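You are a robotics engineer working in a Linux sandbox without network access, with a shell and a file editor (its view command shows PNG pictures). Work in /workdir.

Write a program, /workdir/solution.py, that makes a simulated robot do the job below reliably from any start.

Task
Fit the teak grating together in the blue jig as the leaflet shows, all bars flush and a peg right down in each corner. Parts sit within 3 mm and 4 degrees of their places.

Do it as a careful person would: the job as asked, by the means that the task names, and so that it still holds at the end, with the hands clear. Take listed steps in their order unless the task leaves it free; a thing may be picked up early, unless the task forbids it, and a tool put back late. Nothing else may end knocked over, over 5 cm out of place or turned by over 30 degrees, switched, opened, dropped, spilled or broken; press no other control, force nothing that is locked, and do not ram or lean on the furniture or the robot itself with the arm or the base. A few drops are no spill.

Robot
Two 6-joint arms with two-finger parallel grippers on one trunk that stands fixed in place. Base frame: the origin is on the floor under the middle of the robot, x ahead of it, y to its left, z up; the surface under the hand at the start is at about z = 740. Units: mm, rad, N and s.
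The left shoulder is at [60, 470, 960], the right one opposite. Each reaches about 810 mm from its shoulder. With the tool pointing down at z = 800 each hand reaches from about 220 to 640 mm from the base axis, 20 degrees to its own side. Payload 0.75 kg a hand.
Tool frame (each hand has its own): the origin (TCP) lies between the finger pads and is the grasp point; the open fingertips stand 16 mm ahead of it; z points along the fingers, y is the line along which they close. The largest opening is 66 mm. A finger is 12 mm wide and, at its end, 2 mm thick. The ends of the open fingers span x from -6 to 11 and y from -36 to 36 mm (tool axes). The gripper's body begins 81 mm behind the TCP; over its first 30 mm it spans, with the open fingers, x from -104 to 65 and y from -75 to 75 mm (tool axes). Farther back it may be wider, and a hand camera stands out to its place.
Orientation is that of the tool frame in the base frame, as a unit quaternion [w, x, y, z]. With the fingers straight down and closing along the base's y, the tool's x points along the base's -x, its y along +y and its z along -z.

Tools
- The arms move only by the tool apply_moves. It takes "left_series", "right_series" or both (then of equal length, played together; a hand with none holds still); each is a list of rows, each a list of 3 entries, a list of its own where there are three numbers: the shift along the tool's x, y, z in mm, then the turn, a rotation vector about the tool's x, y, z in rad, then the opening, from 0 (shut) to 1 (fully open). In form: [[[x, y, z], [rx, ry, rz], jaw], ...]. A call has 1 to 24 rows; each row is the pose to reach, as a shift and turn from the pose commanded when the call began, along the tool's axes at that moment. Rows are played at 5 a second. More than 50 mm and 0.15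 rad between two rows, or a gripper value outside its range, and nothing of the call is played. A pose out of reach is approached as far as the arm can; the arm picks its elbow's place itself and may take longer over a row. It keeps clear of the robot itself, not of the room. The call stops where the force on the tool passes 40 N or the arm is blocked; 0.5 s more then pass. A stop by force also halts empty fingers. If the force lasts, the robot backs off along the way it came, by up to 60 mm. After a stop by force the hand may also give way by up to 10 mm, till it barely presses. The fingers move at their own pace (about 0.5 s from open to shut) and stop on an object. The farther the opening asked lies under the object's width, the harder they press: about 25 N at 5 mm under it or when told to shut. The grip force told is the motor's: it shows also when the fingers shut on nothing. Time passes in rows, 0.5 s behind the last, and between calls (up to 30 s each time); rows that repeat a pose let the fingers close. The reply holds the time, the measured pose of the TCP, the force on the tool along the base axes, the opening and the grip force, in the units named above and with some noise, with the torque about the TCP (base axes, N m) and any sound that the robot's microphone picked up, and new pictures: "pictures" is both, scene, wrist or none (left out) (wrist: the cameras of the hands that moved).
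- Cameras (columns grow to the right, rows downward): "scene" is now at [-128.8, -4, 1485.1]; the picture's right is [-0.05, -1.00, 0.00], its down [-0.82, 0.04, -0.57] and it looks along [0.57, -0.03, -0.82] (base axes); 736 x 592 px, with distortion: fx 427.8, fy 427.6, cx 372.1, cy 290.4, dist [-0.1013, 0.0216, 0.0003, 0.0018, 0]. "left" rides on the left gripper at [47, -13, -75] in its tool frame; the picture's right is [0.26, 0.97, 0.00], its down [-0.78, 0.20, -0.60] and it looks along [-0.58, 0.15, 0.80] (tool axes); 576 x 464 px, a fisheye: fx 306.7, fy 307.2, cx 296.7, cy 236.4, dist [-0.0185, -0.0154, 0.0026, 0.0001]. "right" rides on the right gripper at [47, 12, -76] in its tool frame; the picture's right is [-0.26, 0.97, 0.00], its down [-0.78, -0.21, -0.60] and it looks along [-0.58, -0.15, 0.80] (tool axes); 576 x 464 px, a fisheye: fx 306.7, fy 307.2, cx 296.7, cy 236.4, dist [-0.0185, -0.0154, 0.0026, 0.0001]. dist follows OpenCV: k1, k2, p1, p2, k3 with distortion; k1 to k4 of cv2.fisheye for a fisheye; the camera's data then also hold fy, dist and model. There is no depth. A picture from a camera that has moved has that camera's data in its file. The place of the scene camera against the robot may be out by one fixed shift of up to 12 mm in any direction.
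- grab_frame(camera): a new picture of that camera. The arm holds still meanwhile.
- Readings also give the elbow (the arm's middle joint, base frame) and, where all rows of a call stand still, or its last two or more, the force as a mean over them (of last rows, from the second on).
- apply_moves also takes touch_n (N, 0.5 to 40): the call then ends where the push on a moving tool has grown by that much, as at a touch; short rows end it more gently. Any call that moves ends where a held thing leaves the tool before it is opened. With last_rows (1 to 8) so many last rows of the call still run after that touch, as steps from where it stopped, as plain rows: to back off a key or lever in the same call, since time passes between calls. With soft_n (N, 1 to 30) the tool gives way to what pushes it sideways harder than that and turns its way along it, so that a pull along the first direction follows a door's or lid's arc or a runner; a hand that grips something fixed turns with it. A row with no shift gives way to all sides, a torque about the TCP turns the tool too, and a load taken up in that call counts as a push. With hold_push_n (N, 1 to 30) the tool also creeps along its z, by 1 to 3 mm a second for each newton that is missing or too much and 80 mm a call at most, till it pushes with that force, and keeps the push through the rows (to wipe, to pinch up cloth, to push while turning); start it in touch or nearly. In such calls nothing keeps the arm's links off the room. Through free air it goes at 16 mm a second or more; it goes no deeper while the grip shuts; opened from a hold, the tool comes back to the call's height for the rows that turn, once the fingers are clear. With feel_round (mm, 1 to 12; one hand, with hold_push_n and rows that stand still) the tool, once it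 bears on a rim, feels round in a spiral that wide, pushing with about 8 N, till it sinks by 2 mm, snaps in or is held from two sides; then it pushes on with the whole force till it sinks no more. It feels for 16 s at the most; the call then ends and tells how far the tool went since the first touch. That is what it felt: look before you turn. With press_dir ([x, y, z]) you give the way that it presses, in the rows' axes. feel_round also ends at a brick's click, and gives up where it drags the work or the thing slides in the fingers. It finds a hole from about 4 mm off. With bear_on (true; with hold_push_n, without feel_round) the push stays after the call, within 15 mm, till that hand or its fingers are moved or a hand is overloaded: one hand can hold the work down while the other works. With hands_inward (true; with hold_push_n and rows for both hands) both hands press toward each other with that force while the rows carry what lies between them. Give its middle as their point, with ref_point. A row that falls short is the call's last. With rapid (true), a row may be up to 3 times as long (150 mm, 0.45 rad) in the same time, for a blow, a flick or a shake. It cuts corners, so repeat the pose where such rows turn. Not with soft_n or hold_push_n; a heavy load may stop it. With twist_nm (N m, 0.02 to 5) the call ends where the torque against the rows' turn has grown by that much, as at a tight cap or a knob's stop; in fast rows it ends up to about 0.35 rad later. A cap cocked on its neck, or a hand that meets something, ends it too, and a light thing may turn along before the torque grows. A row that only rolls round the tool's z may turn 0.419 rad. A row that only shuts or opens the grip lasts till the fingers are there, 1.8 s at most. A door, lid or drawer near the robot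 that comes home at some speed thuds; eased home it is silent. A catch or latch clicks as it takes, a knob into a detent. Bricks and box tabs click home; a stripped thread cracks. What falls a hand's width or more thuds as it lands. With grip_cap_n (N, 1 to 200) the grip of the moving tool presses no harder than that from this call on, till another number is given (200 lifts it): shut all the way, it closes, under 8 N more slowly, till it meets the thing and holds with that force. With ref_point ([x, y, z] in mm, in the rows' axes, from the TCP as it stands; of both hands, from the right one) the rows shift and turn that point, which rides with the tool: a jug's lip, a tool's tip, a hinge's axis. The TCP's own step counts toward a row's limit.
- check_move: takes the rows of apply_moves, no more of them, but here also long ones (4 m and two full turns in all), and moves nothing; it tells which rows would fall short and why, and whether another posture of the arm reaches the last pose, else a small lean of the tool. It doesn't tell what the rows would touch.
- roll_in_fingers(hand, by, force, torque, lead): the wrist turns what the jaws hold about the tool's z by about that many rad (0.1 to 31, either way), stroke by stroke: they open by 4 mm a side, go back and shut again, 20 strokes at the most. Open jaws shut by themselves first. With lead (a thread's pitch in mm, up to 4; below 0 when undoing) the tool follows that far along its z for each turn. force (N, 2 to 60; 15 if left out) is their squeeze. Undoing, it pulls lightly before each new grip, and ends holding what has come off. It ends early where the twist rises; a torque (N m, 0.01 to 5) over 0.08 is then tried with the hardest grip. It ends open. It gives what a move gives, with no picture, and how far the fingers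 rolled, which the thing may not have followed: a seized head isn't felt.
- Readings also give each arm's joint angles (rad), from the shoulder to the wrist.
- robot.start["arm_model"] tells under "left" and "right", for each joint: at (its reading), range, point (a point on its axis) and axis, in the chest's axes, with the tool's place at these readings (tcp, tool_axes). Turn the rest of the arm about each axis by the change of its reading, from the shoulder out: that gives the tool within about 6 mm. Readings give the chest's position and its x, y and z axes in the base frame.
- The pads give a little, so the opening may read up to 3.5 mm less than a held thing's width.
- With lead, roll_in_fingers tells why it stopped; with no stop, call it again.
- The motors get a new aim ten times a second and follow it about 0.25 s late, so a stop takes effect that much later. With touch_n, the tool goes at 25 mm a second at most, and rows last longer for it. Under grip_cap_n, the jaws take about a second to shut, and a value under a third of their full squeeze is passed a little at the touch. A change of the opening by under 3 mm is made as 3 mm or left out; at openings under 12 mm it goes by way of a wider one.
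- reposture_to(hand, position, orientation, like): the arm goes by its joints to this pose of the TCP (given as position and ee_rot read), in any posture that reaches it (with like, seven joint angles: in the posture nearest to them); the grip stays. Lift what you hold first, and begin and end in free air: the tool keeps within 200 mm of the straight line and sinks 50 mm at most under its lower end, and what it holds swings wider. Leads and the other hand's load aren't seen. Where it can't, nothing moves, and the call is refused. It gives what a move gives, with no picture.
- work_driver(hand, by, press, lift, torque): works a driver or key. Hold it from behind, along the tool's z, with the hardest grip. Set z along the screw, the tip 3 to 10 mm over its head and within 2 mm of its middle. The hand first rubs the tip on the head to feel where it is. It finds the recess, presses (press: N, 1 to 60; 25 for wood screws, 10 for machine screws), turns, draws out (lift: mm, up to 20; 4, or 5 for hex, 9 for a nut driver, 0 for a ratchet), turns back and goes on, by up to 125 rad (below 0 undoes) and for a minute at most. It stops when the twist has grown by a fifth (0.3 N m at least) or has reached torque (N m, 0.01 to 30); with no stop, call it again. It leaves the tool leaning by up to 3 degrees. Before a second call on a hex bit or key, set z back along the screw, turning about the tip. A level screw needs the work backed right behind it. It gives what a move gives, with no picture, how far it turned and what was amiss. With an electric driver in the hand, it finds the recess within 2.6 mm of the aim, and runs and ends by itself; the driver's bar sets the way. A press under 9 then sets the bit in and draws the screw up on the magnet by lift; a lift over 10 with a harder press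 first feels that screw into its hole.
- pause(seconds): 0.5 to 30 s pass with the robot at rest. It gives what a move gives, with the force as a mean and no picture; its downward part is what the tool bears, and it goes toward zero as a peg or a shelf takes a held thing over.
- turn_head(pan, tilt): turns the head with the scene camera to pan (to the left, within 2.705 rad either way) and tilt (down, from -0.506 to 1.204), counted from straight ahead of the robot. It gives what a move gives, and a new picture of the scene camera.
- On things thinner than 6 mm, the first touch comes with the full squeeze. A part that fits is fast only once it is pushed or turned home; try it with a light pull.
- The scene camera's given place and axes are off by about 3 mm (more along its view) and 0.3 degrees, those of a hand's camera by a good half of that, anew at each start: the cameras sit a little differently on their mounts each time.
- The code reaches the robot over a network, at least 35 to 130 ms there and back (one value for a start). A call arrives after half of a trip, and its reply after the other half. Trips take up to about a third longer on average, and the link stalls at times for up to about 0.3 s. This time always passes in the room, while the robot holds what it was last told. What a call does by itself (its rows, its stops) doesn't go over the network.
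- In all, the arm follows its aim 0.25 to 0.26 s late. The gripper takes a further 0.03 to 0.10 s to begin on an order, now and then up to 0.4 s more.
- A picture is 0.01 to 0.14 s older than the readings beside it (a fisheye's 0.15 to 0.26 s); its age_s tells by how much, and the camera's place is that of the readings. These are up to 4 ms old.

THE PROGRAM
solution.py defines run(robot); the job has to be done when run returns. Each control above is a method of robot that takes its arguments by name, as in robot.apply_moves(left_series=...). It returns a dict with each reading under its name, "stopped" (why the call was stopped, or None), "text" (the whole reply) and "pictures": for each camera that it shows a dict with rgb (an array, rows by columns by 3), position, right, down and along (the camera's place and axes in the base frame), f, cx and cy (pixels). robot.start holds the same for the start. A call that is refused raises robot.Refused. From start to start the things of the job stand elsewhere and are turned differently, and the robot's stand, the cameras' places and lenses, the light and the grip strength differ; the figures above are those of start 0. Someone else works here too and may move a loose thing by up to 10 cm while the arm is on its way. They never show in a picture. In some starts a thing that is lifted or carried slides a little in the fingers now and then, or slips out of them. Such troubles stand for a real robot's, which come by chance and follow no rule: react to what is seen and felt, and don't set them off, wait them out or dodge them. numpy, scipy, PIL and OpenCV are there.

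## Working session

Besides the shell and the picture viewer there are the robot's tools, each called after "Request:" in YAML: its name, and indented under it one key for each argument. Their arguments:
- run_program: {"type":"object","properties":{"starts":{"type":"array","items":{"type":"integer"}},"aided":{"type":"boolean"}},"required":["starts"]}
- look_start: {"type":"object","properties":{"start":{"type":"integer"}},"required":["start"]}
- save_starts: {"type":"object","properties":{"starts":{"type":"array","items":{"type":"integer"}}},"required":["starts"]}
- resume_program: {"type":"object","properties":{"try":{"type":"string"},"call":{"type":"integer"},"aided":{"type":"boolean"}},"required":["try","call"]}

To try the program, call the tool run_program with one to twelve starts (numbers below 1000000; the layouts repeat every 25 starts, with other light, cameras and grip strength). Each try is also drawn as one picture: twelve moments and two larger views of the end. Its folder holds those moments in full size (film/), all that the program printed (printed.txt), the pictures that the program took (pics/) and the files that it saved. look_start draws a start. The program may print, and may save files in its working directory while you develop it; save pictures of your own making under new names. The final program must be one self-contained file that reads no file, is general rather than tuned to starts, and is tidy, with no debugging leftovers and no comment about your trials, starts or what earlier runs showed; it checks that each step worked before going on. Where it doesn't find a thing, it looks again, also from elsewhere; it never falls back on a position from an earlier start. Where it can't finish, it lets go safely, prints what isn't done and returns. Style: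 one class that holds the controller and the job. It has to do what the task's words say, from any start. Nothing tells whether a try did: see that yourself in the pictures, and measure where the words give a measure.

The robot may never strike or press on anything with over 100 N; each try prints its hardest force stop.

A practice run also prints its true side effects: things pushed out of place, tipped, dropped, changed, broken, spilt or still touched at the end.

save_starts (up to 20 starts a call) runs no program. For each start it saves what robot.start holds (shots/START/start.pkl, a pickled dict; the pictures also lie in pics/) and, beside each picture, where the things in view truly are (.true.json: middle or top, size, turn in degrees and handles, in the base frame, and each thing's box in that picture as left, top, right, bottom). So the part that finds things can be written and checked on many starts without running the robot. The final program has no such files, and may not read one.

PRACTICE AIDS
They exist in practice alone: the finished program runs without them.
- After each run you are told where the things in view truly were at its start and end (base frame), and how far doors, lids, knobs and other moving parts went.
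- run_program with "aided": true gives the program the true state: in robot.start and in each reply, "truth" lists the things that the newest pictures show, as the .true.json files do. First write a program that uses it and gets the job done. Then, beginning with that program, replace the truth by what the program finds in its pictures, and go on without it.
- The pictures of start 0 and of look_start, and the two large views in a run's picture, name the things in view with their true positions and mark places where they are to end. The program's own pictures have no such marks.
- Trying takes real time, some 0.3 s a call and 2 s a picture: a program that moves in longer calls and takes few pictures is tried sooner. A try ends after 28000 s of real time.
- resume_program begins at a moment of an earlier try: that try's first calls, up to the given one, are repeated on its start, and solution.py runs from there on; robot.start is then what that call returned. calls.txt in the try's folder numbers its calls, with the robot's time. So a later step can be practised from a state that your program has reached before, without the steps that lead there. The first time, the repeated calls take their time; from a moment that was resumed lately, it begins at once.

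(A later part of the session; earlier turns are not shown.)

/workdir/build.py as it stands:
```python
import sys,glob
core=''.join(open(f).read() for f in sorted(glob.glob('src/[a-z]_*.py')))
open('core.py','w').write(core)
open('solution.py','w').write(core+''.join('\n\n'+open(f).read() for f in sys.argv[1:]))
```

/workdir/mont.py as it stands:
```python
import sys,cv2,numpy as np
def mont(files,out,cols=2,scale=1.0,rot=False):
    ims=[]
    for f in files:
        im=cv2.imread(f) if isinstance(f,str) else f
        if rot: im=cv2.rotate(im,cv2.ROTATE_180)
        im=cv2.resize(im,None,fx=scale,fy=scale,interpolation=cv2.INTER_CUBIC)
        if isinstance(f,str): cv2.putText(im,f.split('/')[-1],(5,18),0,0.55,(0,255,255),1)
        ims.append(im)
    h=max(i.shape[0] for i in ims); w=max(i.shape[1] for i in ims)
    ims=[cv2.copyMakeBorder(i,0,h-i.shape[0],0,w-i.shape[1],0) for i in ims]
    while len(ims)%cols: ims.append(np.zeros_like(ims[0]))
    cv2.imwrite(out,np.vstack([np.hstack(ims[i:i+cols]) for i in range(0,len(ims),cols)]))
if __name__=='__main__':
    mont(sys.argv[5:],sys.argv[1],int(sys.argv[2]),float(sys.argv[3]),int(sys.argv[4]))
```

```bash
cd /workdir && cat runs/019_start1/log.txt | cut -c1-200
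```

```text
TAKE long frame rail [459.4 241.8 750. ] left STAGE cost 7.1 at [-99.8   0.    0.5] pitch 0.05 w 30.0 lean 0.0 call 17 t68
      l001 t78 cam [-1.1  0.7 -0.3 -0.1  0.2  0.1] jig 64/65 part 411/442  
      l002 t80 cam [ 0.1  0.   0.2  0.  -0.   0. ] jig 1/4 part 447/464  
      aim 1.5 [0.2 0.2] h 7.8
      l003 t87 cam [-0.1  0.4  0.6  0.  -0.  -0. ] jig 67/68 part 432/440 [-0.1 -0.   0.6  0.2 -0.1  0.3] 
  took opening 29.3 [-0.4 -0.   0.6  0.2 -0.2  0.3]
      l004 t93 cam [ 0.3 -0.6 -0.6 -0.1  0.1 -0.1] jig 548/567 part 421/431 [ 0.2  0.  -0.1 -0.   0.1 -0. ] 
      aim 2.0 [2.1 0.7] h -0.7
      l005 t97 cam [0.4 0.5 0.1 0.  0.  0.1] jig 512/533 part 419/435 [-0.3 -0.  -0.1  0.   0.1  0. ] 
      aim 1.0 [2.6 1.5 0.7] h 0.4
    aimed [-0.1  0.6 -0.  -0.5 -0.1  0.9] F [13.  1. -0.]
    lower [-0.1  0.7 -0.9 -0.6 -0.  -0. ] F [-4.  1.  7.]
      l006 t106 cam [-0.2 -0.4  0.1  0.   0.  -0. ] jig 509/535 part 400/412 [ 0.1 -0.   0.  -0.   0.1 -0. ] 
    down  [-0.1  0.3 -0.7 -0.5 -0.4 -0.3] F [-5. -1.  7.]
      l007 t112 cam [ 0.2  0.1  0.1 -0.   0.   0. ] jig 659/664 part 422/436  
    left  [-0.3  0.1  0.  -0.7 -0.5 -0. ] F [ 4.  0. -5.]
TAKE long frame rail [ 428.1 -105.   770. ] right final cost 1.6 at [-49.8   0.    0.5] pitch 0.05 w 30.0 lean -0.0 call 37 t119
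      l008 t124 cam [ 0.8  0.4  0.7  0.1  0.1 -0. ] jig 466/478 part 355/362  
      l009 t126 cam [0.3 0.1 0.4 0.  0.2 0. ] jig 396/416 part 400/404  
      aim 1.5 [0.4 0.4] h 9.0
      l010 t136 cam [-0.2 -0.3 -0.4 -0.1  0.   0.1] jig 320/361 part 309/348 [-0.8  0.   0.3 -0.1 -0.2  0.1] 
  took opening 29.6 [-1.1  0.  -0.4 -0.1 -0.2  0.1]
      l011 t140 cam [ 2.4  1.6  1.5 -0.1 -0.3  0.1] jig 171/188 part 331/381 [ 0.  -0.  -0.  -0.1  0.1 -0. ] 
      aim 2.0 [0.5 0.5] h 3.1
      l012 t142 cam [-0.1 -0.1 -0.   0.   0.  -0.1] jig 186/191 part 333/380 [ 0.  -0.   0.   0.  -0.1  0.1] 
      aim 1.0 [2.1 2.7 1.1] h 4.3
    aimed [ 0.9 -0.3 11.6  0.2  0.2 12.9] F [12. -1.  0.]
    lower [-0.9 -0.1  6.6 -1.2  0.1  6.5] F [ 2. -1.  6.]
    push  [-1.   0.3  6.  -0.8  0.1  7.4] F [20. -2.  0.]
      l013 t151 cam [ 0.1 -0.2 -0.1  0.   0.   0. ] jig 190/196 part 337/391 [-0.   0.  -0.1  0.   0.4 -0.1] 
    down  [-0.9  0.   6.5 -1.   0.1  6.2] F [20. -2.  0.]
      aim 2.0 [0.4 0.4] h 2.4
      l014 t156 cam [ 0.2  0.  -0.1 -0.   0.  -0. ] jig 191/196 part 342/387 [ 0. -0.  0.  0.  0.  0.] 
      aim 1.0 [1.1 0.6 0.6] h 6.7
    aimed [ 1.5 -0.7 14.1  1.3 -0.5 15.2] F [8. 0. 1.]
    lower [-0.4 -0.4  5.8 -0.4 -0.4  5.8] F [5. 1. 4.]
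    push  [-0.4 -0.2  3.7 -0.2 -0.4  6.5] F [17. -1. -2.]
    glide [-0.3 -0.1 -0.8  0.6 -0.7  0.8] F [-19.   2.   5.]
      l015 t164 cam [-0.1  0.1  0.2  0.   0.   0. ] jig 197/203 part 358/396 [ 0.3  0.  -0.2 -0.2  0.1 -0.1] 
    down  [-0.3 -0.3 -0.3  0.1 -0.6  0.8] F [-19.   2.   5.]
      l016 t169 cam [-0.2 -0.2 -0.5  0.   0.1  0. ] jig 310/339 part 345/374  
    left  [ 0.  -0.3  0.   0.5 -0.7 -0. ] F [-1. -0. -7.]
TAKE long frame rail [456.2 183.6 750. ] left final cost 1.9 at [-99.8   0.    0.5] pitch 0.05 w 30.0 lean -0.0 call 67 t175
      l017 t179 cam [-0.4  0.8 -0.1  0.   0.1  0.1] jig 118/120 part 412/421  
      l018 t181 cam [-0.3  0.3  0.5 -0.1  0.1 -0. ] jig 49/53 part 343/350  
      aim 1.5 [1.6 1.1 1.1] h 5.0
      l019 t190 cam [-0.   0.3  0.1  0.   0.1  0. ] jig 89/91 part 438/445 [ 0.2 -0.1 -0.1  0.1 -0.2 -0.2] 
  took opening 29.3 [-0.3 -0.1 -0.3  0.1 -0.2 -0.2]
      l020 t196 cam [ 0.5 -0.  -0.1 -0.1  0.2  0. ] jig 581/592 part 414/438 [-0.1 -0.  -0.2  0.   0.   0. ] 
      aim 2.0 [2.2 1.5] h 9.4
      l021 t199 cam [-0.1 -0.3 -0.1  0.1  0.  -0. ] jig 559/576 part 396/418 [-0.1 -0.  -0.  -0.   0.  -0. ] 
      aim 1.0 [0.9 0.9] h 4.3
    aimed [ 0.6  0.5 11.7  0.4  0.1 12.8] F [ 3. -0.  3.]
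    lower [-1.4  0.2  6.6 -1.6 -0.2  5.9] F [-7. -2.  5.]
    push  [-0.4  0.   5.  -0.5 -0.2  7.5] F [19.  1. -1.]
      l022 t204 cam [-0.1  0.1  0.2 -0.1  0.1  0. ] jig 586/593 part 416/437 [-0.3  0.   0.1 -0.   1.9 -0.1] 
    down  [-0.3 -0.2  6.2 -0.2  0.   0.2] F [19.  1. -1.]
      aim 2.0 [0.6 0.6] h 2.6
      l023 t207 cam [-0.  -0.2 -0.3  0.1  0.  -0. ] jig 575/584 part 402/436 [ 0.4 -0.  -0.   0.   0.   0. ] 
      aim 1.0 [1.6 1.3] h 1.6
      l024 t214 cam [0.1 0.  0.4 0.  0.  0. ] jig 580/594 part 415/435 [-0.3  0.   0.   0.   0.  -0. ] 
      aim 1.0 [1. 1.] h 1.9
    aimed [-1.   0.2 10.  -1.1 -0.1  9.8] F [-5. -1. -0.]
    lower [-0.9  0.   6.2 -1.1 -0.2  6. ] F [-1.  0.  5.]
    push  [-0.4 -0.5  5.3 -0.6 -0.7  8.7] F [19.  0. -0.]
      l025 t217 cam [ 0.  -0.2 -0.2  0.1  0.1 -0. ] jig 569/581 part 393/423 [-0.2  0.   0.2  0.1  2.   0. ] 
    down  [-0.1 -0.6  6.  -0.4 -0.9  0.2] F [19.  0. -0.]
      aim 2.0 [4.8 1.1] h 5.5
      l026 t223 cam [-0.2 -0.  -0.  -0.1 -0.1 -0. ] jig 568/583 part 360/398 [ 0.2 -0.   0.  -0.   0.1 -0. ] 
      aim 1.0 [0.2 0.2] h 3.7
    aimed [ 2.1  0.1 10.8  2.1  0.1 12.6] F [-4. -0.  2.]
    lower [-0.1 -0.9  2.4 -0.2 -1.1  2.7] F [6. 1. 3.]
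    glide [ 0.8 -0.7 -0.5  0.7 -1.  -0.2] F [-17.  -0.   9.]
      l027 t228 cam [-0.   0.2  0.5  0.1 -0.  -0. ] jig 521/541 part 361/392 [ 0.1 -0.  -0.1 -0.  -0.   0. ] 
    down  [ 0.5 -0.6  0.1  0.3 -1.  -0. ] F [-17.  -0.   9.]
      l028 t234 cam [-0.1  0.3 -1.2 -0.1 -0.   0.1] jig 714/721 part 355/415  
    left  [ 0.  -0.6  0.  -0.1 -0.8 -0. ] F [10.  0. -4.]
TAKE long bearer [507.1 102.9 750. ] left final cost 5.0 at [-47.3   0.    0.5] pitch 0.75 w 18.0 lean -0.0 call 100 t234
      l029 t242 cam [-0.5  0.2 -0.   0.2  0.2  0.2] jig 330/384 part 215/241  
      l030 t244 cam [ 0.4 -0.  -0.1 -0.1  0.   0. ] jig 159/222 part 177/299  
      aim 1.5 [3.5 1.  1. ] h 6.3
      l031 t252 cam [-0.1  0.1 -0.1  0.  -0.1  0. ] jig 270/381 part 224/242 [ 0.1  0.2  0.6  0.3 -0.1  0.1] 
  took opening 17.1 [0.8 0.2 0.4 0.3 0.2 0.1]
      l032 t261 cam [ 0.8 -0.1 -1.  -0.2  0.   0.2] jig 23/34 part 162/179 [ 0.2  0.1  0.2 -0.2  0.2 -0.1] 
      aim 2.0 [1.5 1.5] h 2.2
      l033 t264 cam [-0.3  0.3  0.1  0.  -0.1 -0.1] jig 17/20 part 139/183 [-0.1  0.  -0.  -0.   0.  -0. ] 
      aim 1.0 [1.  0.4 0.4] h 2.4
    aimed [ 0.6  0.4 10.2  0.7  0.5 10.6] F [ 8.  2. -1.]
    lower [-0.9  0.8  5.9 -1.7 -0.2  5.3] F [2. 1. 3.]
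    push  [-0.9  0.6  2.7 -0.9  0.7  5.1] F [15.  3.  2.]
    glide [-0.1  0.2 -1.9  0.2  0.6 -0.3] F [-16.  -3.   6.]
      l034 t274 cam [-1.  -0.5  0.3  0.   0.2  0.1] jig 33/46 part 109/124 [-0.4 -0.3 -0.5  0.1  0.2  0. ] 
    down  [-0.6 -1.2 -0.7 -0.3 -0.7 -0.1] F [-16.  -3.   6.]
      l035 t279 cam [-0.3  0.6  0.   0.  -0.3  0.2] jig 78/90 part 252/275  
    left  [-1.1 -1.3 -0.  -0.4 -0.5  0. ] F [ 4.  1. -5.]
TAKE long bearer [537.8 366.2 750. ] left final cost 2.7 at [-48.3   0.    0.5] pitch 0.45 w 18.0 lean -0.0 call 121 t279
      l036 t288 cam [-0.3 -0.3 -0.3 -0.2  0.1 -0. ] jig 78/90 part 272/284  
      l037 t290 cam [-0.1 -0.7  1.2 -0.4  0.2 -0.1] jig 0/0 part 268/325  
      aim 1.5 [0.5 0.5] h 7.9
      l038 t297 cam [0. 0. 0. 0. 0. 0.] jig 0/0 part 208/216 [ 1.2 -0.1 -2.4  0.1  0.2  0.4] 
  took opening 17.1 [-0.8 -0.1 -3.1  0.1  0.2  0.4]
      l039 t305 cam [ 0.4  0.1 -0.3 -0.   0.1 -0.1] jig 115/145 part 184/229 [ 0.1  0.  -0.  -0.2  0.2 -0. ] 
      aim 2.0 [0.4] h 2.0
      l040 t309 cam [ 0.1 -0.  -0.2 -0.1  0.2 -0.1] jig 108/131 part 182/226 [-0.  -0.  -0.  -0.  -0.1  0. ] 
      aim 1.0 [1.1 1.5 1.7] h 1.6
      l041 t316 cam [-0.2  0.   0.1  0.  -0.1  0. ] jig 47/74 part 176/228 [ 0. -0.  0. -0.  0.  0.] 
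      aim 1.0 [1.6 0.4 0.4] h 3.5
    aimed [ 0.6 -0.  11.2  0.8  0.3 11.8] F [ 8.  1. -6.]
    lower [-0.5  0.6  3.7 -0.8  0.1  1.6] F [-19.  -2.   3.]
    glide [ 0.4  0.3  0.1 -0.2 -0.6 -0.9] F [-20.  -0.  12.]
      l042 t321 cam [-0.1 -0.4 -0.1 -0.1 -0.1  0.2] jig 36/76 part 185/225 [-0.   0.1  0.1 -0.1 -0.2  0.1] 
    down  [ 0.7 -0.1 -0.7  0.5 -0.4 -0. ] F [-20.  -0.  12.]
      l043 t327 cam [ 0.1  0.4 -0.3  0.1  0.  -0. ] jig 169/198 part 253/275  
    left  [ 0.5  0.2  0.   0.4 -0.  -0. ] F [-1.  0. -4.]
TAKE short frame rail [ 393.6 -465.3  750. ] right final cost 3.2 at [-49.    0.    0.5] pitch 0.25 w 30.0 lean -0.0 call 146 t334
      l044 t340 cam [-0.  -1.   0.3  0.  -0.1 -0. ] jig 169/198 part 325/326  
      l045 t342 cam [ 0.  -0.1  0.3 -0.   0.1 -0. ] jig 169/198 part 411/423  
      aim 1.5 [0.6 0.6] h 7.2
      l046 t348 cam [ 0.2 -0.2  1.3 -0.2  0.  -0. ] jig 169/198 part 442/483 [-0.3  0.   0.5 -0.4 -0.2 -0.3] 
  took opening 29.3 [-1.   0.   1.4 -0.4 -0.3 -0.3]
      l047 t355 cam [2.5 1.6 1.7 0.1 0.1 0.1] jig 272/318 part 184/229 [-0.7  0.   0.  -0.   0.2  0.1] 
      aim 2.0 [1.6 1.6] h 2.3
      l048 t357 cam [ 0.4 -0.1  0.2  0.1  0.2  0. ] jig 271/275 part 211/333 [-0.   0.1 -0.3  0.   0.1  0. ] 
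      aim 1.0 [1.2 1.5 0.6 0.6] h 4.6
    aimed [ 1.  -0.3 14.5  1.  -0.2 14.7] F [-11.  -2.  -1.]
    lower [ 0.  -0.4  8.4 -0.2 -0.6  9. ] F [4. 1. 5.]
    push  [ 0.  -0.6  7.1 -0.3 -0.8  9.2] F [23.  3. -2.]
      l049 t366 cam [-0.1  0.   0.5  0.1  0.1  0.1] jig 283/286 part 190/324 [-0.   0.2 -0.5 -0.2 -0.9  0.2] 
    down  [ 0.1 -0.2  7.7 -0.3 -0.4 12. ] F [23.  3. -2.]
      aim 2.0 [3.2 1.7 1.7] h 6.2
      l050 t372 cam [ 0.1 -0.2 -0.   0.   0.1 -0.1] jig 267/273 part 339/372 [ 0.7 -0.2  0.4 -0.4 -0.3  0. ] 
      aim 1.0 [1.9 1.7 0.9] h 5.4
    aimed [ 1.3  1.  15.2  1.3  1.  15.6] F [ 1. -0. -5.]
    lower [-0.1  0.6  7.9 -0.5  0.3  7.3] F [ 3. -0.  3.]
    push  [-0.6  0.1  2.2 -0.6  0.1  2.3] F [23.  3. -3.]
    glide [ 1.1 -0.4  0.3  1.4 -0.1  0.6] F [-16.  -1.  12.]
      l051 t384 cam [ 0.1  0.1  0.2  0.   0.1 -0.1] jig 282/294 part 169/299 [-0.9  0.3 -2.4 -0.1  1.4 -0.5] 
    down  [ 1.5 -0.6  3.8  2.6  0.4 -0.3] F [-16.  -1.  12.]
      l052 t391 cam [ 0.   0.2 -0.7 -0.1 -0.1  0.1] jig 424/458 part 188/231  
    left  [ 0.7  2.4 -0.   0.7  2.4  0. ] F [ 1.  0. -6.]
TAKE short frame rail [ 700.8 -341.8  750. ] right final cost 8.3 at [-49.8   0.    0.5] pitch 0.05 w 30.0 lean -0.33 call 174 t391
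      l053 t399 cam [ 1.1  0.4  1.7 -0.  -0.2  0. ] jig 424/458 part 248/259  
      l054 t401 cam [ 0.   0.1  0.   0.  -0.  -0. ] jig 424/458 part 294/309  
      aim 1.5 [5.1 2.1 0.5 0.5] h 7.0
      l055 t409 cam [-0.4 -0.3 -1.2  0.   0.1 -0. ] jig 424/458 part 298/448 [-0.8 -0.  -0.2 -0.   0.1  0.1] 
  took opening 30.0 [ 0.4 -0.   1.2 -0.   0.3  0.1]
      l056 t417 cam [ 0.3  0.4  0.8 -0.1  0.1 -0. ] jig 73/90 part 185/231 [ 0.1 -0.  -0.  -0.   0.4  0.1] 
      aim 2.0 [0.5 0.5] h 5.5
      l057 t419 cam [ 0.2  0.2  0.1 -0.1  0.1  0. ] jig 73/91 part 213/257 [-0.  -0.  -0.1 -0.   0.1 -0. ] 
      aim 1.0 [0.7 0.7] h 7.4
    aimed [ 3.6  0.4 16.4  3.3 -0.2 18.3] F [3. 0. 9.]
    lower [ 2.8  0.6 14.7  2.6  0.3 15.9] F [-4. -0. 14.]
    push  [ 3.   0.3 13.5  3.2  0.6 16.6] F [ 1. -1. 19.]
      l058 t423 cam [-0.2  0.1 -0.1 -0.1  0.2  0. ] jig 63/72 part 210/265 [-8.   0.5 -3.3  0.1 -7.1 -0.4] 
    down  [10.2 -3.3 13.5  9.5 -1.3 36.1] F [ 1. -1. 19.]
      aim 2.0 [3.7 1.7 1.7] h 5.4
      l059 t429 cam [ 0.4  0.  -0.  -0.2 -0.  -0.1] jig 96/111 part 184/223 [ 0.1 -0.   0.2 -0.  -0.2  0.1] 
      aim 1.0 [2.  2.7 2.2 1.6] h 7.2
      l060 t435 cam [ 0.   0.2  0.2 -0.  -0.1  0.1] jig 101/116 part 174/202 [ 1.2 -0.1  0.7 -0.   1.8  0.5] 
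      aim 1.0 [1.9 2.1 1.4 1.5 1.5] h 5.2
      l061 t442 cam [ 0.   0.1 -0.  -0.   0.  -0. ] jig 94/106 part 175/219 [ 0.  -0.   0.2 -0.   0.6  0.1] 
      aim 1.0 [1.7 2.  0.7 0.7] h 3.1
    aimed [ 0.4 -0.2 12.7  0.2 -0.5 13.6] F [ 8. -2. -4.]
    lower [-0.2 -0.1 11.4 -0.3 -0.3 11.6] F [-4. -1.  7.]
    push  [ 0.5  0.5  9.   0.3  0.3 10.6] F [ 3.  0. 13.]
      l062 t448 cam [-0.2 -0.1  0.3  0.  -0.  -0. ] jig 99/109 part 173/231 [ 3.2 -0.1 -0.7  0.   1.5  0. ] 
    down  [-2.5  1.9 10.7 -2.7  1.6  8.2] F [ 3.  0. 13.]
      aim 2.0 [4.7 0.8 0.8] h 8.0
      l063 t453 cam [ 0.1 -0.2 -0.3 -0.  -0.   0.1] jig 82/84 part 234/280 [ 0.5  0.1 -0.2  0.  -0.1 -0. ] 
      aim 1.0 [1.4 1.1 1.5 1.5] h 4.9
      l064 t460 cam [ 0.7  0.2 -0.1  0.1 -0.   0. ] jig 52/82 part 211/257 [ 0.5  0.  -0.2  0.  -0.1  0. ] 
      aim 1.0 [1.7 0.3 0.3] h 5.1
    aimed [ 3.1  0.2 14.1  3.   0.  16. ] F [-2. -1. -1.]
    lower [ 2.1 -1.   7.4  1.7 -1.7  8. ] F [-4. -2.  5.]
    push  [ 2.4 -1.2  0.4  2.  -1.9  1.9] F [ 7. -1.  6.]
    glide [ 3.1 -1.2 -0.1  2.7 -1.9  0.8] F [-14.  -0.  11.]
      l065 t466 cam [-0.2  0.1  0.4 -0.   0.1 -0. ] jig 42/72 part 160/187 [ 0.1 -0.1  0.   0.   1.  -0.1] 
    down  [ 2.8 -1.1  0.8  2.5 -1.7 -1.4] F [-14.  -0.  11.]
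      l066 t471 cam [-0.2  0.2 -0.3 -0.1  0.1 -0.1] jig 173/187 part 153/159  
    left  [-0.4  0.2  0.  -0.4  0.1 -0. ] F [-1.  1. -6.]
TAKE cross slat [ 479.9 -445.2  750. ] right final cost 1.9 at [-49.8   0.    0.5] pitch 0.05 w 18.0 lean -0.0 call 218 t471
      l067 t477 cam [ 0.  -0.4  0.3 -0.  -0.1  0. ] jig 173/187 part 294/309  
      l068 t479 cam [-0.1 -0.1  1.  -0.1  0.  -0. ] jig 173/187 part 329/329  
      aim 1.5 [1. 1.] h 6.2
      l069 t486 cam [ 0.1 -0.   0.3 -0.1 -0.1  0. ] jig 173/187 part 337/343 [ 0.  -0.2  0.6  0.2 -0.3 -0.2] 
  took opening 17.1 [ 1.6 -0.2  1.1  0.2 -0.1 -0.2]
      l070 t492 cam [ 2.7  0.9  1.3 -0.1  0.1 -0. ] jig 163/170 part 122/136 [ 0.4 -0.1  0.2  0.   0.5  0.1] 
      aim 2.0 [0.9 0.9] h 8.3
      l071 t494 cam [ 0.1  0.6 -0.4  0.   0.1 -0. ] jig 130/143 part 85/107 [-0. -0.  0.  0.  0.  0.] 
      aim 1.0 [0.8 0.8] h 5.1
    aimed [ 1.8  1.  14.4  1.7  0.8 15.8] F [2. 0. 2.]
    lower [-0.6  0.5  6.9 -0.5  0.6  7.7] F [ 5. -0.  4.]
    push  [-0.9  0.2 -0.5 -1.2 -0.1  1.5] F [14.  1.  0.]
    glide [-0.3  0.3 -2.1 -0.4  0.1 -2.3] F [-18.  -1.   6.]
      l072 t501 cam [ 0.3 -0.5  0.3  0.   0.2  0.1] jig 61/114 part 53/63 [-0.2  0.1 -0.7  0.  -0.4 -0.1] 
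    down  [-0.5 -0.4 -1.1 -0.2 -0.1 -0.8] F [-18.  -1.   6.]
      l073 t507 cam [-0.1  0.  -0.1 -0.1 -0.2 -0.1] jig 154/191 part 33/33  
    left  [-0.2 -0.   0.  -0.1  0.  -0. ] F [-4.  0. -5.]
TAKE cross slat [ 595.3 -467.6  750. ] right final cost 1.8 at [-49.8   0.    0.5] pitch 0.05 w 18.0 lean 0.0 call 235 t507
      l074 t514 cam [ 1.3  0.2  0.9  0.1 -0.3  0. ] jig 154/191 part 299/314  
      l075 t516 cam [ 0.1 -0.4  0.7 -0.2 -0.   0. ] jig 154/191 part 329/329  
      aim 1.5 [2.5 2.1 1.2 1.2] h 5.8
      l076 t523 cam [-0.  -0.5  0.4 -0.2 -0.  -0. ] jig 154/191 part 341/341 [-0.2 -0.2  0.2  0.3 -0.1 -0.7] 
  took opening 17.1 [ 0.  -0.2  0.6  0.3  0.  -0.7]
      l077 t529 cam [ 2.4  1.   1.1  0.   0.1 -0.1] jig 173/189 part 149/161 [-0.2  0.  -0.3  0.1  0.7  0.2] 
      aim 2.0 [1.4 1.4] h 4.1
      l078 t531 cam [ 0.2  0.1  0.1 -0.1  0.2  0. ] jig 158/171 part 109/116 [-0.  -0.  -0.1  0.   0.1  0. ] 
      aim 1.0 [0.5 0.5] h 3.6
    aimed [ 0.8  0.4 13.3  0.7  0.3 13.9] F [5. 1. 2.]
    lower [-0.4  0.2  8.6 -0.8 -0.2  8.6] F [ 0. -0.  5.]
    push  [ 0.1 -0.3  3.1 -0.4 -0.9  5. ] F [8. 0. 5.]
    glide [-0.  -0.6 -1.   0.1 -0.5  0.3] F [-12.  -1.   6.]
      l079 t537 cam [-0.3  0.1  0.1  0.1  0.3 -0. ] jig 142/146 part 32/42 [-0.   0.  -1.  -0.   0.4  0. ] 
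    down  [-0.2 -0.2  0.4 -0.2 -0.2 -0.2] F [-12.  -1.   6.]
      l080 t544 cam [ 0.1 -0.2 -0.1 -0.1 -0.2 -0. ] jig 185/201 part 64/64  
    left  [ 0.1  0.5  0.  -0.7 -0.3 -0. ] F [ 0. -0. -6.]
TAKE cross slat [ 643.  -445.6  750. ] right final cost 1.8 at [-49.8   0.    0.5] pitch 0.05 w 18.0 lean 0.0 call 253 t544
      l081 t550 cam [ 0.6  0.3  0.9  0.  -0.1  0. ] jig 0/0 part 274/275  
      l082 t552 cam [ 0.4  0.2  0.6  0.2 -0.2  0. ] jig 0/0 part 329/331  
      aim 1.5 [0.9 0.9] h 4.1
      l083 t559 cam [0. 0. 0. 0. 0. 0.] jig 0/0 part 346/363 [-0.5 -0.3  0.6  0.1  0.3 -0.1] 
  took opening 17.1 [-0.5 -0.3 -2.7  0.1  0.3 -0.1]
      l084 t564 cam [ 1.9  1.   1.5 -0.   0.2 -0.1] jig 153/160 part 166/181 [ 1.3  0.2 -1.1 -0.   0.3  0.1] 
      aim 2.0 [0.9 0.9] h 5.3
      l085 t566 cam [ 0.2 -0.1 -0.3  0.1  0.2 -0. ] jig 175/187 part 124/135 [-0.   0.  -0.2 -0.   0.   0. ] 
      aim 1.0 [1.9 1.  1.1 1.5] h 5.4
      l086 t573 cam [-0.1 -0.3 -0.2 -0.1  0.1 -0.1] jig 179/184 part 65/75 [-0.  -0.   0.   0.  -0.2  0. ] 
      aim 1.0 [2.  1.7 1.4 0.9 0.9] h 6.2
    aimed [ 1.5 -0.4 15.7  1.7 -0.1 16.7] F [-7. -2. -3.]
    lower [-1.  -0.5  9.6 -0.8 -0.2  9. ] F [2. 1. 4.]
    push  [-1.8  0.4  4.3 -1.9  0.2  5. ] F [5. 1. 4.]
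    glide [-0.5  0.6 -0.6 -0.4  0.7 -0.3] F [-6.  0. 11.]
      l087 t582 cam [0.1 0.3 0.2 0.  0.2 0. ] jig 159/160 part 47/63 [-0.3 -0.  -0.1 -0.   0.2 -0. ] 
    down  [-0.   0.6 -0.   0.1  0.7 -1.1] F [-6.  0. 11.]
      l088 t589 cam [-0.4 -0.1 -0.3 -0.1 -0.1  0. ] jig 175/194 part 41/41  
    left  [ 0.2  0.6  0.   0.3  0.8 -0. ] F [ 5.  1. -5.]
TAKE cross slat [ 291.5 -471.3  750. ] right final cost 3.2 at [-49.    0.    0.5] pitch 0.25 w 18.0 lean 0.0 call 275 t589
      l089 t596 cam [-0.6  0.5 -0.8  0.1  0.1  0. ] jig 175/194 part 287/288  
      l090 t598 cam [ 0.4 -0.4  1.  -0.1 -0.  -0. ] jig 175/194 part 346/354  
      aim 1.5 [0.6 0.6] h 7.0
      l091 t606 cam [0. 0. 0. 0. 0. 0.] jig 175/194 part 310/338 [ 0.1 -0.1  1.5  0.  -0.6 -0.4] 
  took opening 17.1 [-0.2 -0.1  1.9  0.  -0.8 -0.4]
      l092 t613 cam [ 0.6 -0.1  0.4 -0.   0.   0.1] jig 104/116 part 154/158 [-0.7  0.   0.1  0.1  0.5  0.1] 
      aim 2.0 [1.8 1.8] h 5.3
      l093 t615 cam [0.1 0.2 0.2 0.  0.  0.1] jig 103/118 part 117/118 [-0.1 -0.  -0.   0.  -0.   0. ] 
      aim 1.0 [0.6 0.6] h 4.2
    aimed [ 1.8  0.  13.6  1.5 -0.4 14.7] F [ 2. -0.  3.]
    lower [-0.8 -0.4  8.6 -1.1 -0.9  8.8] F [-2. -1.  4.]
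    push  [ 0.3 -1.1  4.7  0.4 -0.8  7.7] F [ 6. -0.  6.]
    glide [ 0.2 -0.9 -1.3  0.3 -0.8  0.1] F [-10.  -2.   6.]
      l094 t621 cam [ 0.   0.1  0.3  0.1  0.1 -0.1] jig 163/174 part 22/35 [-0.7 -0.1 -2.5 -0.   0.9 -0.1] 
    down  [ 0.3 -0.9  2.1  0.3 -0.9  0.6] F [-10.  -2.   6.]
      l095 t627 cam [-0.1  0.  -0.2 -0.1  0.1  0. ] jig 129/143 part 34/50  
    left  [-2.2 -0.6 -0.  -0.5  1.9  0. ] F [-1. -0. -6.]
TAKE peg [271.2 -48.4 755. ] left final cost 1.3 at [0. 0. 6.] pitch 0.35 w 10.0 lean -0.0 call 295 t635
      l096 t640 cam [-0.6  0.3  0.5 -0.   0.1 -0. ] jig 231/238 part 48/48  
      l097 t642 cam [ 0.1  0.   0.6 -0.  -0.1 -0.1] jig 213/219 part 54/54  
      aim 1.5 [0.8 0.8] h 7.4
      l098 t649 cam [-0.3  0.2 -0.3 -0.1  0.1 -0. ] jig 175/183 part 29/29 [-1.1  0.1 -0.7 -0.1 -0.5  0. ] 
  took opening 8.7 [-1.1  0.1 -1.1 -0.1 -0.4  0. ]
      l099 t653 cam [ 0.1 -0.3 -0.4  0.1 -0.1 -0. ] jig 101/109 part 26/26 [ 0.1 -0.   0.  -0.  -0.4  0. ] 
      aim 2.0 [2.1 1.2] h 1.4
      l100 t658 cam [ 0.3 -0.2 -0.1  0.1 -0.1  0. ] jig 105/105 part 24/24 [ 0.1 -0.  -0.1  0.  -0.  -0. ] 
      aim 1.0 [2.7 1.  0.5 0.5] h 3.3
    aimed [ 0.4 -0.  18.3] F [12. -1.  0.]
    lower [-1.3  0.9 12. ] F [ 7. -0.  3.]
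    push  [-2.1  0.9  6.4] F [24. -1. -4.]
    glide [-0.4  0.3 -0.6] F [-20.   1.   3.]
      l101 t667 cam [-0.2 -0.4  0.5  0.2  0.1  0.1] jig 158/172 part 2/2 [-0.3 -0.1  0.3 -0.   0.   0. ] 
    down  [-0.  -0.1 -0.4] F [-20.   1.   3.]
      l102 t672 cam [-0.1  0.  -0.2 -0.1 -0.1  0.1] jig 134/148 part 21/21  
    left  [0.4 0.1 0. ] F [ 2.  0. -5.]
TAKE peg [295.2  32.  755. ] right final cost 0.3 at [0. 0. 6.] pitch 0.2 w 10.0 lean -0.0 call 314 t681
      l103 t686 cam [ 0.9  0.4  2.   0.1  0.  -0. ] jig 127/132 part 43/46  
      l104 t689 cam [-0.2  0.1  0.4  0.   0.2 -0. ] jig 100/101 part 54/54  
      aim 1.5 [0.5 0.5] h 7.2
      l105 t695 cam [-0.1 -0.1  0.4 -0.   0.1 -0. ] jig 111/122 part 27/27 [-0.4 -0.1 -0.1  0.1  0.3 -0. ] 
  took opening 8.7 [-0.4 -0.1  0.5  0.1  0.4 -0. ]
      l106 t700 cam [ 0.8  1.1  0.8  0.  -0.2  0. ] jig 155/167 part 23/27 [ 0.1  0.  -0.3  0.   0.4 -0. ] 
      aim 2.0 [0.4 0.4] h 3.7
      l107 t702 cam [ 0.3 -0.1 -0.2 -0.1 -0.1 -0. ] jig 127/141 part 25/26 [ 0.1  0.  -0.1 -0.   0.   0. ] 
      aim 1.0 [0.7 0.7] h 4.0
    aimed [ 2.1 -0.2 19. ] F [1. 0. 3.]
    lower [-0.8 -0.2 11.6] F [-1. -0.  4.]
    glide [ 0.5 -0.4  1.2] F [3. 1. 3.]
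      l108 t707 cam [-0.   0.1  0.2 -0.   0.1  0. ] jig 128/145 part 2/3 [ 0.2 -0.  -0.   0.   0.  -0. ] 
    down  [ 0.3 -0.3  1.4] F [3. 1. 3.]
      l109 t714 cam [-0.1 -0.1 -0.6  0.1  0.  -0.1] jig 129/141 part 21/21  
    left  [-0.  -0.5 -0. ] F [ 0. -0. -5.]
TAKE peg [ 338.2 -234.8  755. ] right final cost 0.7 at [0. 0. 6.] pitch 0.2 w 10.0 lean -0.0 call 329 t714
      l110 t721 cam [-0.1 -0.6  1.1 -0.   0.2  0.1] jig 307/386 part 46/46  
      l111 t724 cam [0.6 0.2 1.1 0.  0.  0. ] jig 216/304 part 54/54  
      aim 1.5 [1.3 1.3] h 7.1
      l112 t731 cam [-0.6 -0.3 -0.3 -0.   0.1 -0. ] jig 203/267 part 32/32 [ 0.  -0.1 -0.7  0.  -0.3 -0. ] 
  took opening 8.7 [ 0.4 -0.1 -0.2  0.  -0.3 -0. ]
      l113 t736 cam [2.4 0.8 1.6 0.2 0.1 0. ] jig 126/141 part 8/28 [-0.   0.   0.1 -0.  -0.   0. ] 
      aim 2.0 [0.6 0.6] h 4.9
      l114 t738 cam [ 0.3 -0.2  0.7  0.   0.1  0.1] jig 114/132 part 12/28 [ 0.3  0.  -0.1 -0.  -0.   0. ] 
      aim 1.0 [1.  0.9 0.9] h 1.5
    aimed [ 1.  -0.7 16.5] F [4. 0. 1.]
    lower [-1.1 -0.6 13.4] F [-16.   1.   1.]
    push  [-0.8 -0.3 10. ] F [11. -0.  1.]
    glide [1.7 0.2 3.6] F [-10.  -0.   6.]
      l115 t747 cam [-0.2  0.1  0.1  0.1  0.1 -0.1] jig 145/164 part 2/9 [-0.6  0.1  0.1 -0.  -0.1  0. ] 
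    down  [2.3 0.6 3.7] F [-10.  -0.   6.]
      l116 t753 cam [ 0.1 -0.2 -1.  -0.1 -0.1  0.2] jig 118/131 part 16/21  
    left  [ 0.1  0.1 -0. ] F [-1.  0. -6.]
TAKE peg [347.  -52.9 745. ] right STAGE cost 13.7 at [2.5 0.  0. ] pitch 1.57 w 10.0 lean 0.0 call 347 t753
      l117 t760 cam [1.1 0.6 1.4 0.  0.  0.1] jig 242/252 part 47/47  
      l118 t762 cam [-0.1  0.3  0.2  0.   0.1  0. ] jig 181/196 part 47/47  
      aim 1.5 [0.9 0.9] h 9.3
      l119 t772 cam [ 0.1 -0.   0.2 -0.   0.  -0.1] jig 212/224 part 26/26 [ 0.5  0.  -0.   0.   0.7  0.1] 
  took opening 8.7 [-0.1  0.  -1.6  0.   0.5  0.1]
      l120 t780 cam [-0.2  0.1 -0.   0.   0.  -0. ] jig 54/56 part 26/26 [-0.  -0.   0.5  0.   1.2  0.1] 
      aim 2.0 [1.5 1.5] h 3.6
      l121 t782 cam [ 0.2  0.1  0.2  0.  -0.  -0. ] jig 38/42 part 24/24 [-0. -0. -0. -0.  0.  0.] 
      aim 1.0 [1.  0.6 0.6] h 4.4
    aimed [2.4 0.  4.4] F [-3. -1. -3.]
    lower [-0.1  0.1 -0.2] F [-3. -1. 10.]
      l122 t787 cam [ 0.1  0.2 -0.2  0.  -0.  -0. ] jig 28/35 part 18/18 [ 0.1  0.  -0.3  0.   0.4 -0. ] 
    down  [-0.   0.3 -0. ] F [-4. -1.  9.]
      l123 t792 cam [-0.3 -0.4 -0.6 -0.   0.1 -0. ] jig 11/11 part 52/52  
    left  [-0.1 -0.2  0. ] F [-1.  0. -8.]
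TAKE peg [ 395.  -462.5  745. ] right final cost 5.5 at [0. 0. 6.] pitch 0.78 w 10.0 lean -0.0 call 366 t792
      l124 t797 cam [ 0.2  0.1  0.1 -0.  -0.   0. ] jig 0/0 part 48/48  
      l125 t799 cam [-0.  -0.  -0.1  0.   0.   0. ] jig 0/0 part 55/56  
      aim 1.5 [6.4 2.2 1.4 1.4] h 8.0
      l126 t807 cam [0. 0. 0. 0. 0. 0.] jig 0/0 part 38/38 [-0.5  0.   1.2 -0.  -1.6  0.1] 
  took opening 8.7 [ 0.   0.   0.5 -0.  -1.6  0.1]
      l127 t815 cam [-0.   0.2  0.2 -0.1  0.4  0.1] jig 67/81 part 38/38 [-0.1 -0.   0.  -0.1 -0.4  0.1] 
      aim 2.0 [1.4 1.4] h 4.1
      l128 t817 cam [ 0.1  0.4  0.2  0.1  0.1 -0.2] jig 80/89 part 29/38 [-0.1 -0.   0.1  0.  -0.1 -0. ] 
      aim 1.0 [1.9 1.  0.4 0.4] h 4.9
    aimed [ 2.2  1.2 19.9] F [5. 2. 0.]
    lower [-1.2  0.3 13.6] F [-2.  0.  4.]
    push  [-1.4  0.5  9. ] F [3. 1. 4.]
    glide [-1.5  0.2 -0.9] F [-6. -3.  4.]
      l129 t826 cam [-0.2 -0.7  0.4 -0.1  0.2  0. ] jig 110/138 part 8/10 [-0.1  0.   0.1 -0.  -0.1  0. ] 
    down  [-2.1 -0.5 -0.6] F [-6. -3.  4.]
      l130 t832 cam [-0.   0.8 -0.2  0.1 -0.1 -0.2] jig 62/81 part 20/20  
    left  [-0.1 -0.5 -0. ] F [ 1.  1. -6.]
```

View /workdir/runs/019_start1/film.png

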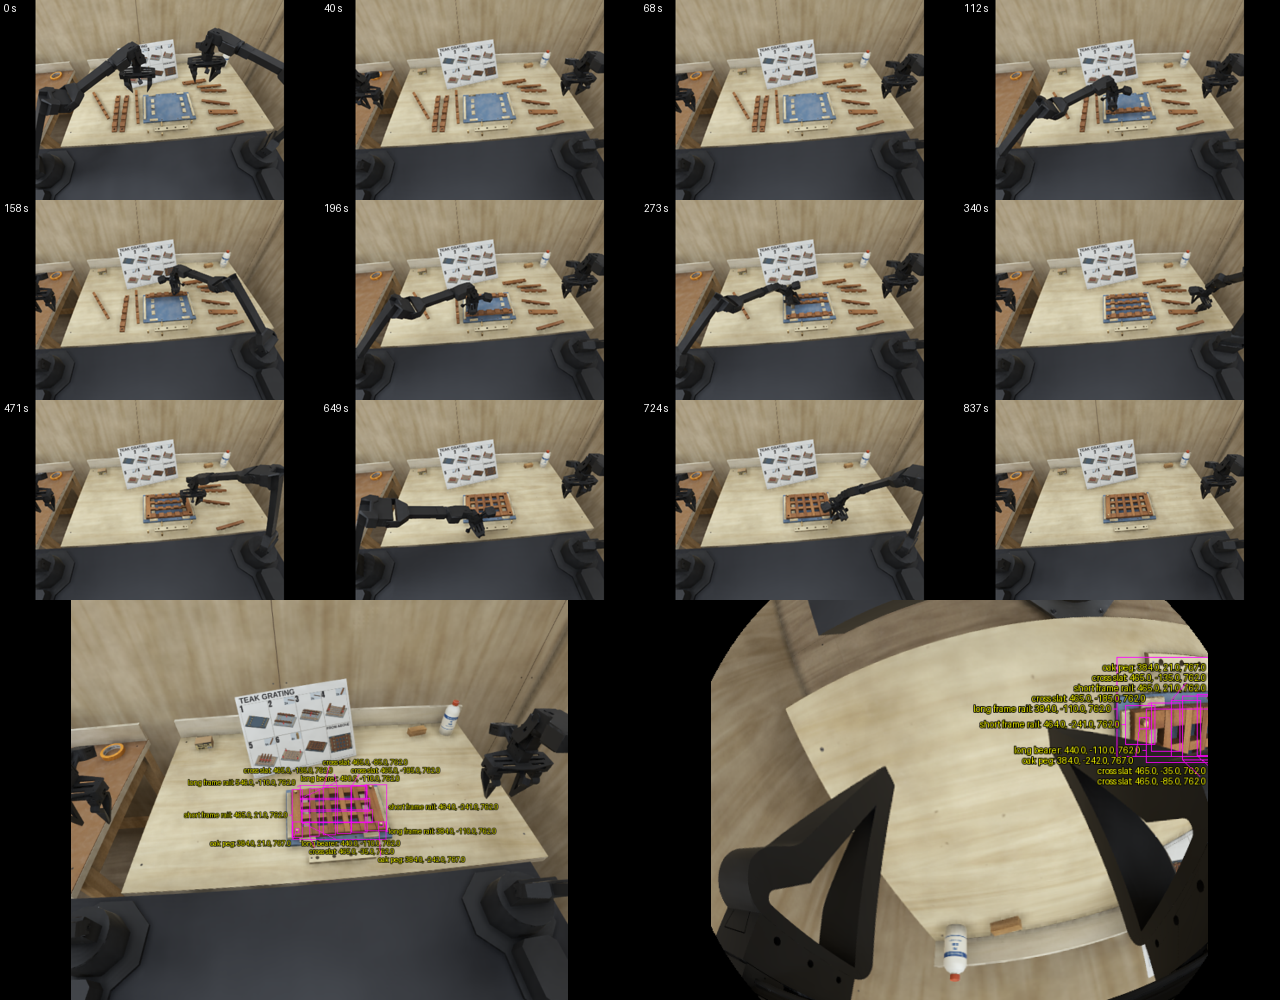

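```bash
cd /workdir && sed -n 90,100p runs/019_start0/calls.txt | cut -c1-260; ls runs/019_start0/pics | grep png | tr '\n' ' ' | tail -c 900; echo; cat runs/019_start0/printed.txt | head -20
```

```text
90 214.9 s apply_moves
91 217.1 s apply_moves
92 218.8 s apply_moves
93 220.2 s apply_moves
94 221.1 s apply_moves
95 222.3 s apply_moves
96 224.5 s apply_moves
97 225.2 s reposture_to
98 226.4 s apply_moves
99 227.8 s apply_moves
100 229.3 s apply_moves
019_right.png 021_right.png 022_right.png 024_right.png 028_left.png 030_left.png 031_left.png 035_left.png 036_left.png 038_left.png 039_left.png 040_left.png 043_left.png 048_left.png 052_right.png 054_right.png 055_right.png 061_right.png 062_right.png 063_right.png 065_right.png 066_right.png 067_right.png 069_right.png 072_right.png 073_right.png 074_right.png 075_right.png 077_right.png 078_right.png 079_right.png 080_right.png 081_right.png 084_right.png 088_right.png 092_left.png 093_left.png 094_left.png 098_left.png 099_left.png 101_left.png 102_left.png 103_left.png 104_left.png 105_left.png 107_left.png 112_left.png 115_left.png 116_left.png 117_left.png 122_left.png 126_left.png 130_scene.png 132_left.png 133_left.png 137_left.png 140_scene.png 142_left.png 143_left.png 147_left.png 150_scene.png 152_left.png 153_left.png 157_left.png 160_scene.png 162_left.png 163_left.png 
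long bearer: it slipped out of the fingers; looking again
long bearer: it is not where it was; looking again
long bearer: it is not where it was; looking again
long bearer: it is not where it was; looking again
long bearer: it is not where it was; looking again
gave up
```

```bash
cd /workdir && python mont.py v/m1.jpg 3 0.8 1 runs/019_start0/pics/1{16,17,22,26,32,33}_left.png
```

```text
(no output)
```

View /workdir/v/m1.jpg

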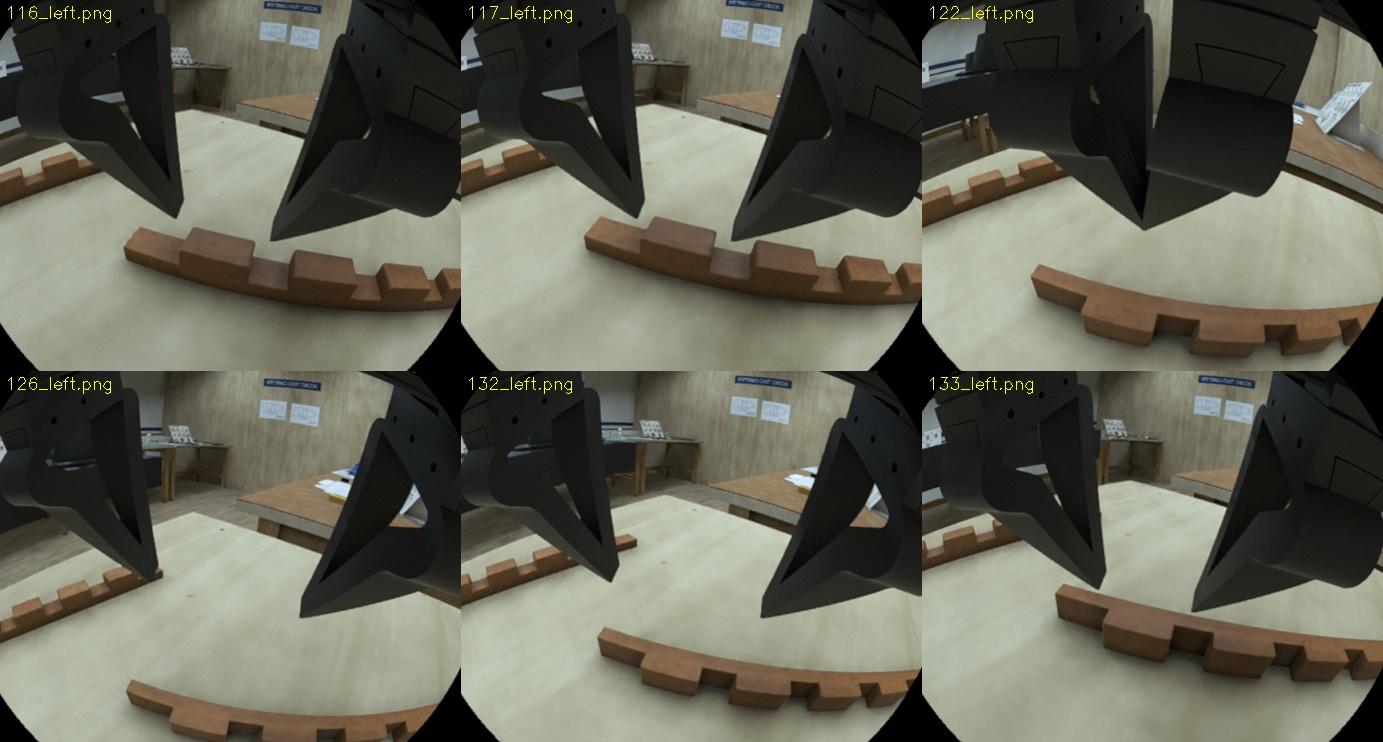

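```bash
cd /workdir
cat > dev5.py <<'E'
def run(robot):
    np.set_printoptions(linewidth=200,suppress=True,precision=1)
    def R(r):
        w,x,y,z=r['left_ee_rot']; return Rotation.from_quat([x,y,z,w]).as_matrix()
    r=robot.start
    def go(dz,jaw,n=3,rest=3,pic='none'):
        nonlocal r
        d=R(r).T@[0,0,dz]
        rows=[[(d*min(1,(k+1)/n)).tolist(),[0,0,0],jaw] for k in range(n+rest)]
        r=robot.apply_moves(left_series=rows,pictures=pic)
        print(dz,jaw,r['time_s'],r['left_position'],r['left_width'],r['left_gripper_force'],r['stopped'])
    go(0,0,1,3,'wrist')
    go(15,0,1,1,'wrist')
    go(15,0,1,6,'wrist')
    go(15,0,1,6,'wrist')
    go(15,0,1,6,'wrist')
    go(0,0,1,20,'wrist')
E
python build.py dev5.py
```

```text
(no output)
```

Request:
resume_program:
  try: "019_start0"
  call: 94

```text
start 0: the program ran to its end; ended at 234 s after 6 calls; force stops 0; side effects: none; picture: runs/020_start0/film.png
truly, at the start (base frame, mm): long frame rail middle [544.0, 458.0, 750.0], turned 178.0 degrees; long bearer middle [620.0, 349.0, 750.0], turned 20.0 degrees; long bearer middle [367.0, 254.0, 750.0], turned 80.0 degrees; long frame rail middle [566.0, 219.0, 750.0], turned 5.0 degrees; short frame rail middle [406.0, -381.0, 750.0], turned -91.0 degrees; cross slat middle [330.0, -278.0, 750.0], turned -89.0 degrees; cross slat middle [462.0, -420.0, 750.0], turned -93.0 degrees; cross slat middle [514.0, -415.0, 750.0], turned -90.0 degrees; cross slat middle [752.0, -430.0, 750.0], turned -46.0 degrees; short frame rail middle [573.0, -386.0, 750.0], turned -85.0 degrees; oak peg middle [348.0, 15.0, 755.0], turned -90.0 degrees; oak peg middle [381.0, -53.0, 755.0], turned -30.0 degrees; oak peg middle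 [326.0, -124.0, 755.0], turned 51.0 degrees; oak peg middle [486.0, -279.0, 755.0], turned 47.0 degrees
truly, at the end (base frame, mm): long frame rail middle [596.0, -60.0, 762.0], turned 90.0 degrees; long bearer middle [615.0, 334.0, 749.0], turned 21.0 degrees; long bearer middle [367.0, 254.0, 750.0], turned 80.0 degrees; long frame rail middle [434.0, -60.0, 762.0], turned -90.0 degrees; short frame rail middle [406.0, -381.0, 750.0], turned -91.0 degrees; cross slat middle [330.0, -278.0, 750.0], turned -89.0 degrees; cross slat middle [462.0, -420.0, 750.0], turned -93.0 degrees; cross slat middle [514.0, -415.0, 750.0], turned -90.0 degrees; cross slat middle [752.0, -430.0, 750.0], turned -46.0 degrees; short frame rail middle [573.0, -386.0, 750.0], turned -85.0 degrees; oak peg middle [348.0, 15.0, 755.0], turned -90.0 degrees; oak peg middle [381.0, -53.0, 755.0], turned -30.0 degrees; oak peg middle [326.0, -124.0, 755.0], turned 51.0 degrees; oak peg middle [486.0, -279.0, 755.0], turned 47.0 degrees; brad box middle [940.0, 460.0, 757.0], turned -84.0 degrees
0 0 222.7 [524.5, 315.7, 767.6] 30.4 24.3 None
15 0 223.6 [520.9, 317.0, 769.5] 30.4 24.8 None
15 0 225.6 [516.8, 318.2, 774.2] 30.4 24.9 None
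15 0 227.6 [516.6, 318.5, 786.7] 30.4 24.9 None
15 0 229.1 [515.9, 318.7, 800.7] 0.0 16.2 stopped in row 4 (left hand): the held thing left the tool; the commanded pose is now the measured one
0 0 233.9 [515.6, 318.7, 800.4] 0.0 16.4 None
```

```bash
cd /workdir && ls runs/020_start0/pics | grep png | tail -7 | tr '\n' ' '; python mont.py v/m1.jpg 3 0.8 1 $(ls runs/020_start0/pics/*left.png | tail -6)
```

```text
122_left.png 123_left.png 124_left.png 125_left.png 126_left.png 127_left.png 
```

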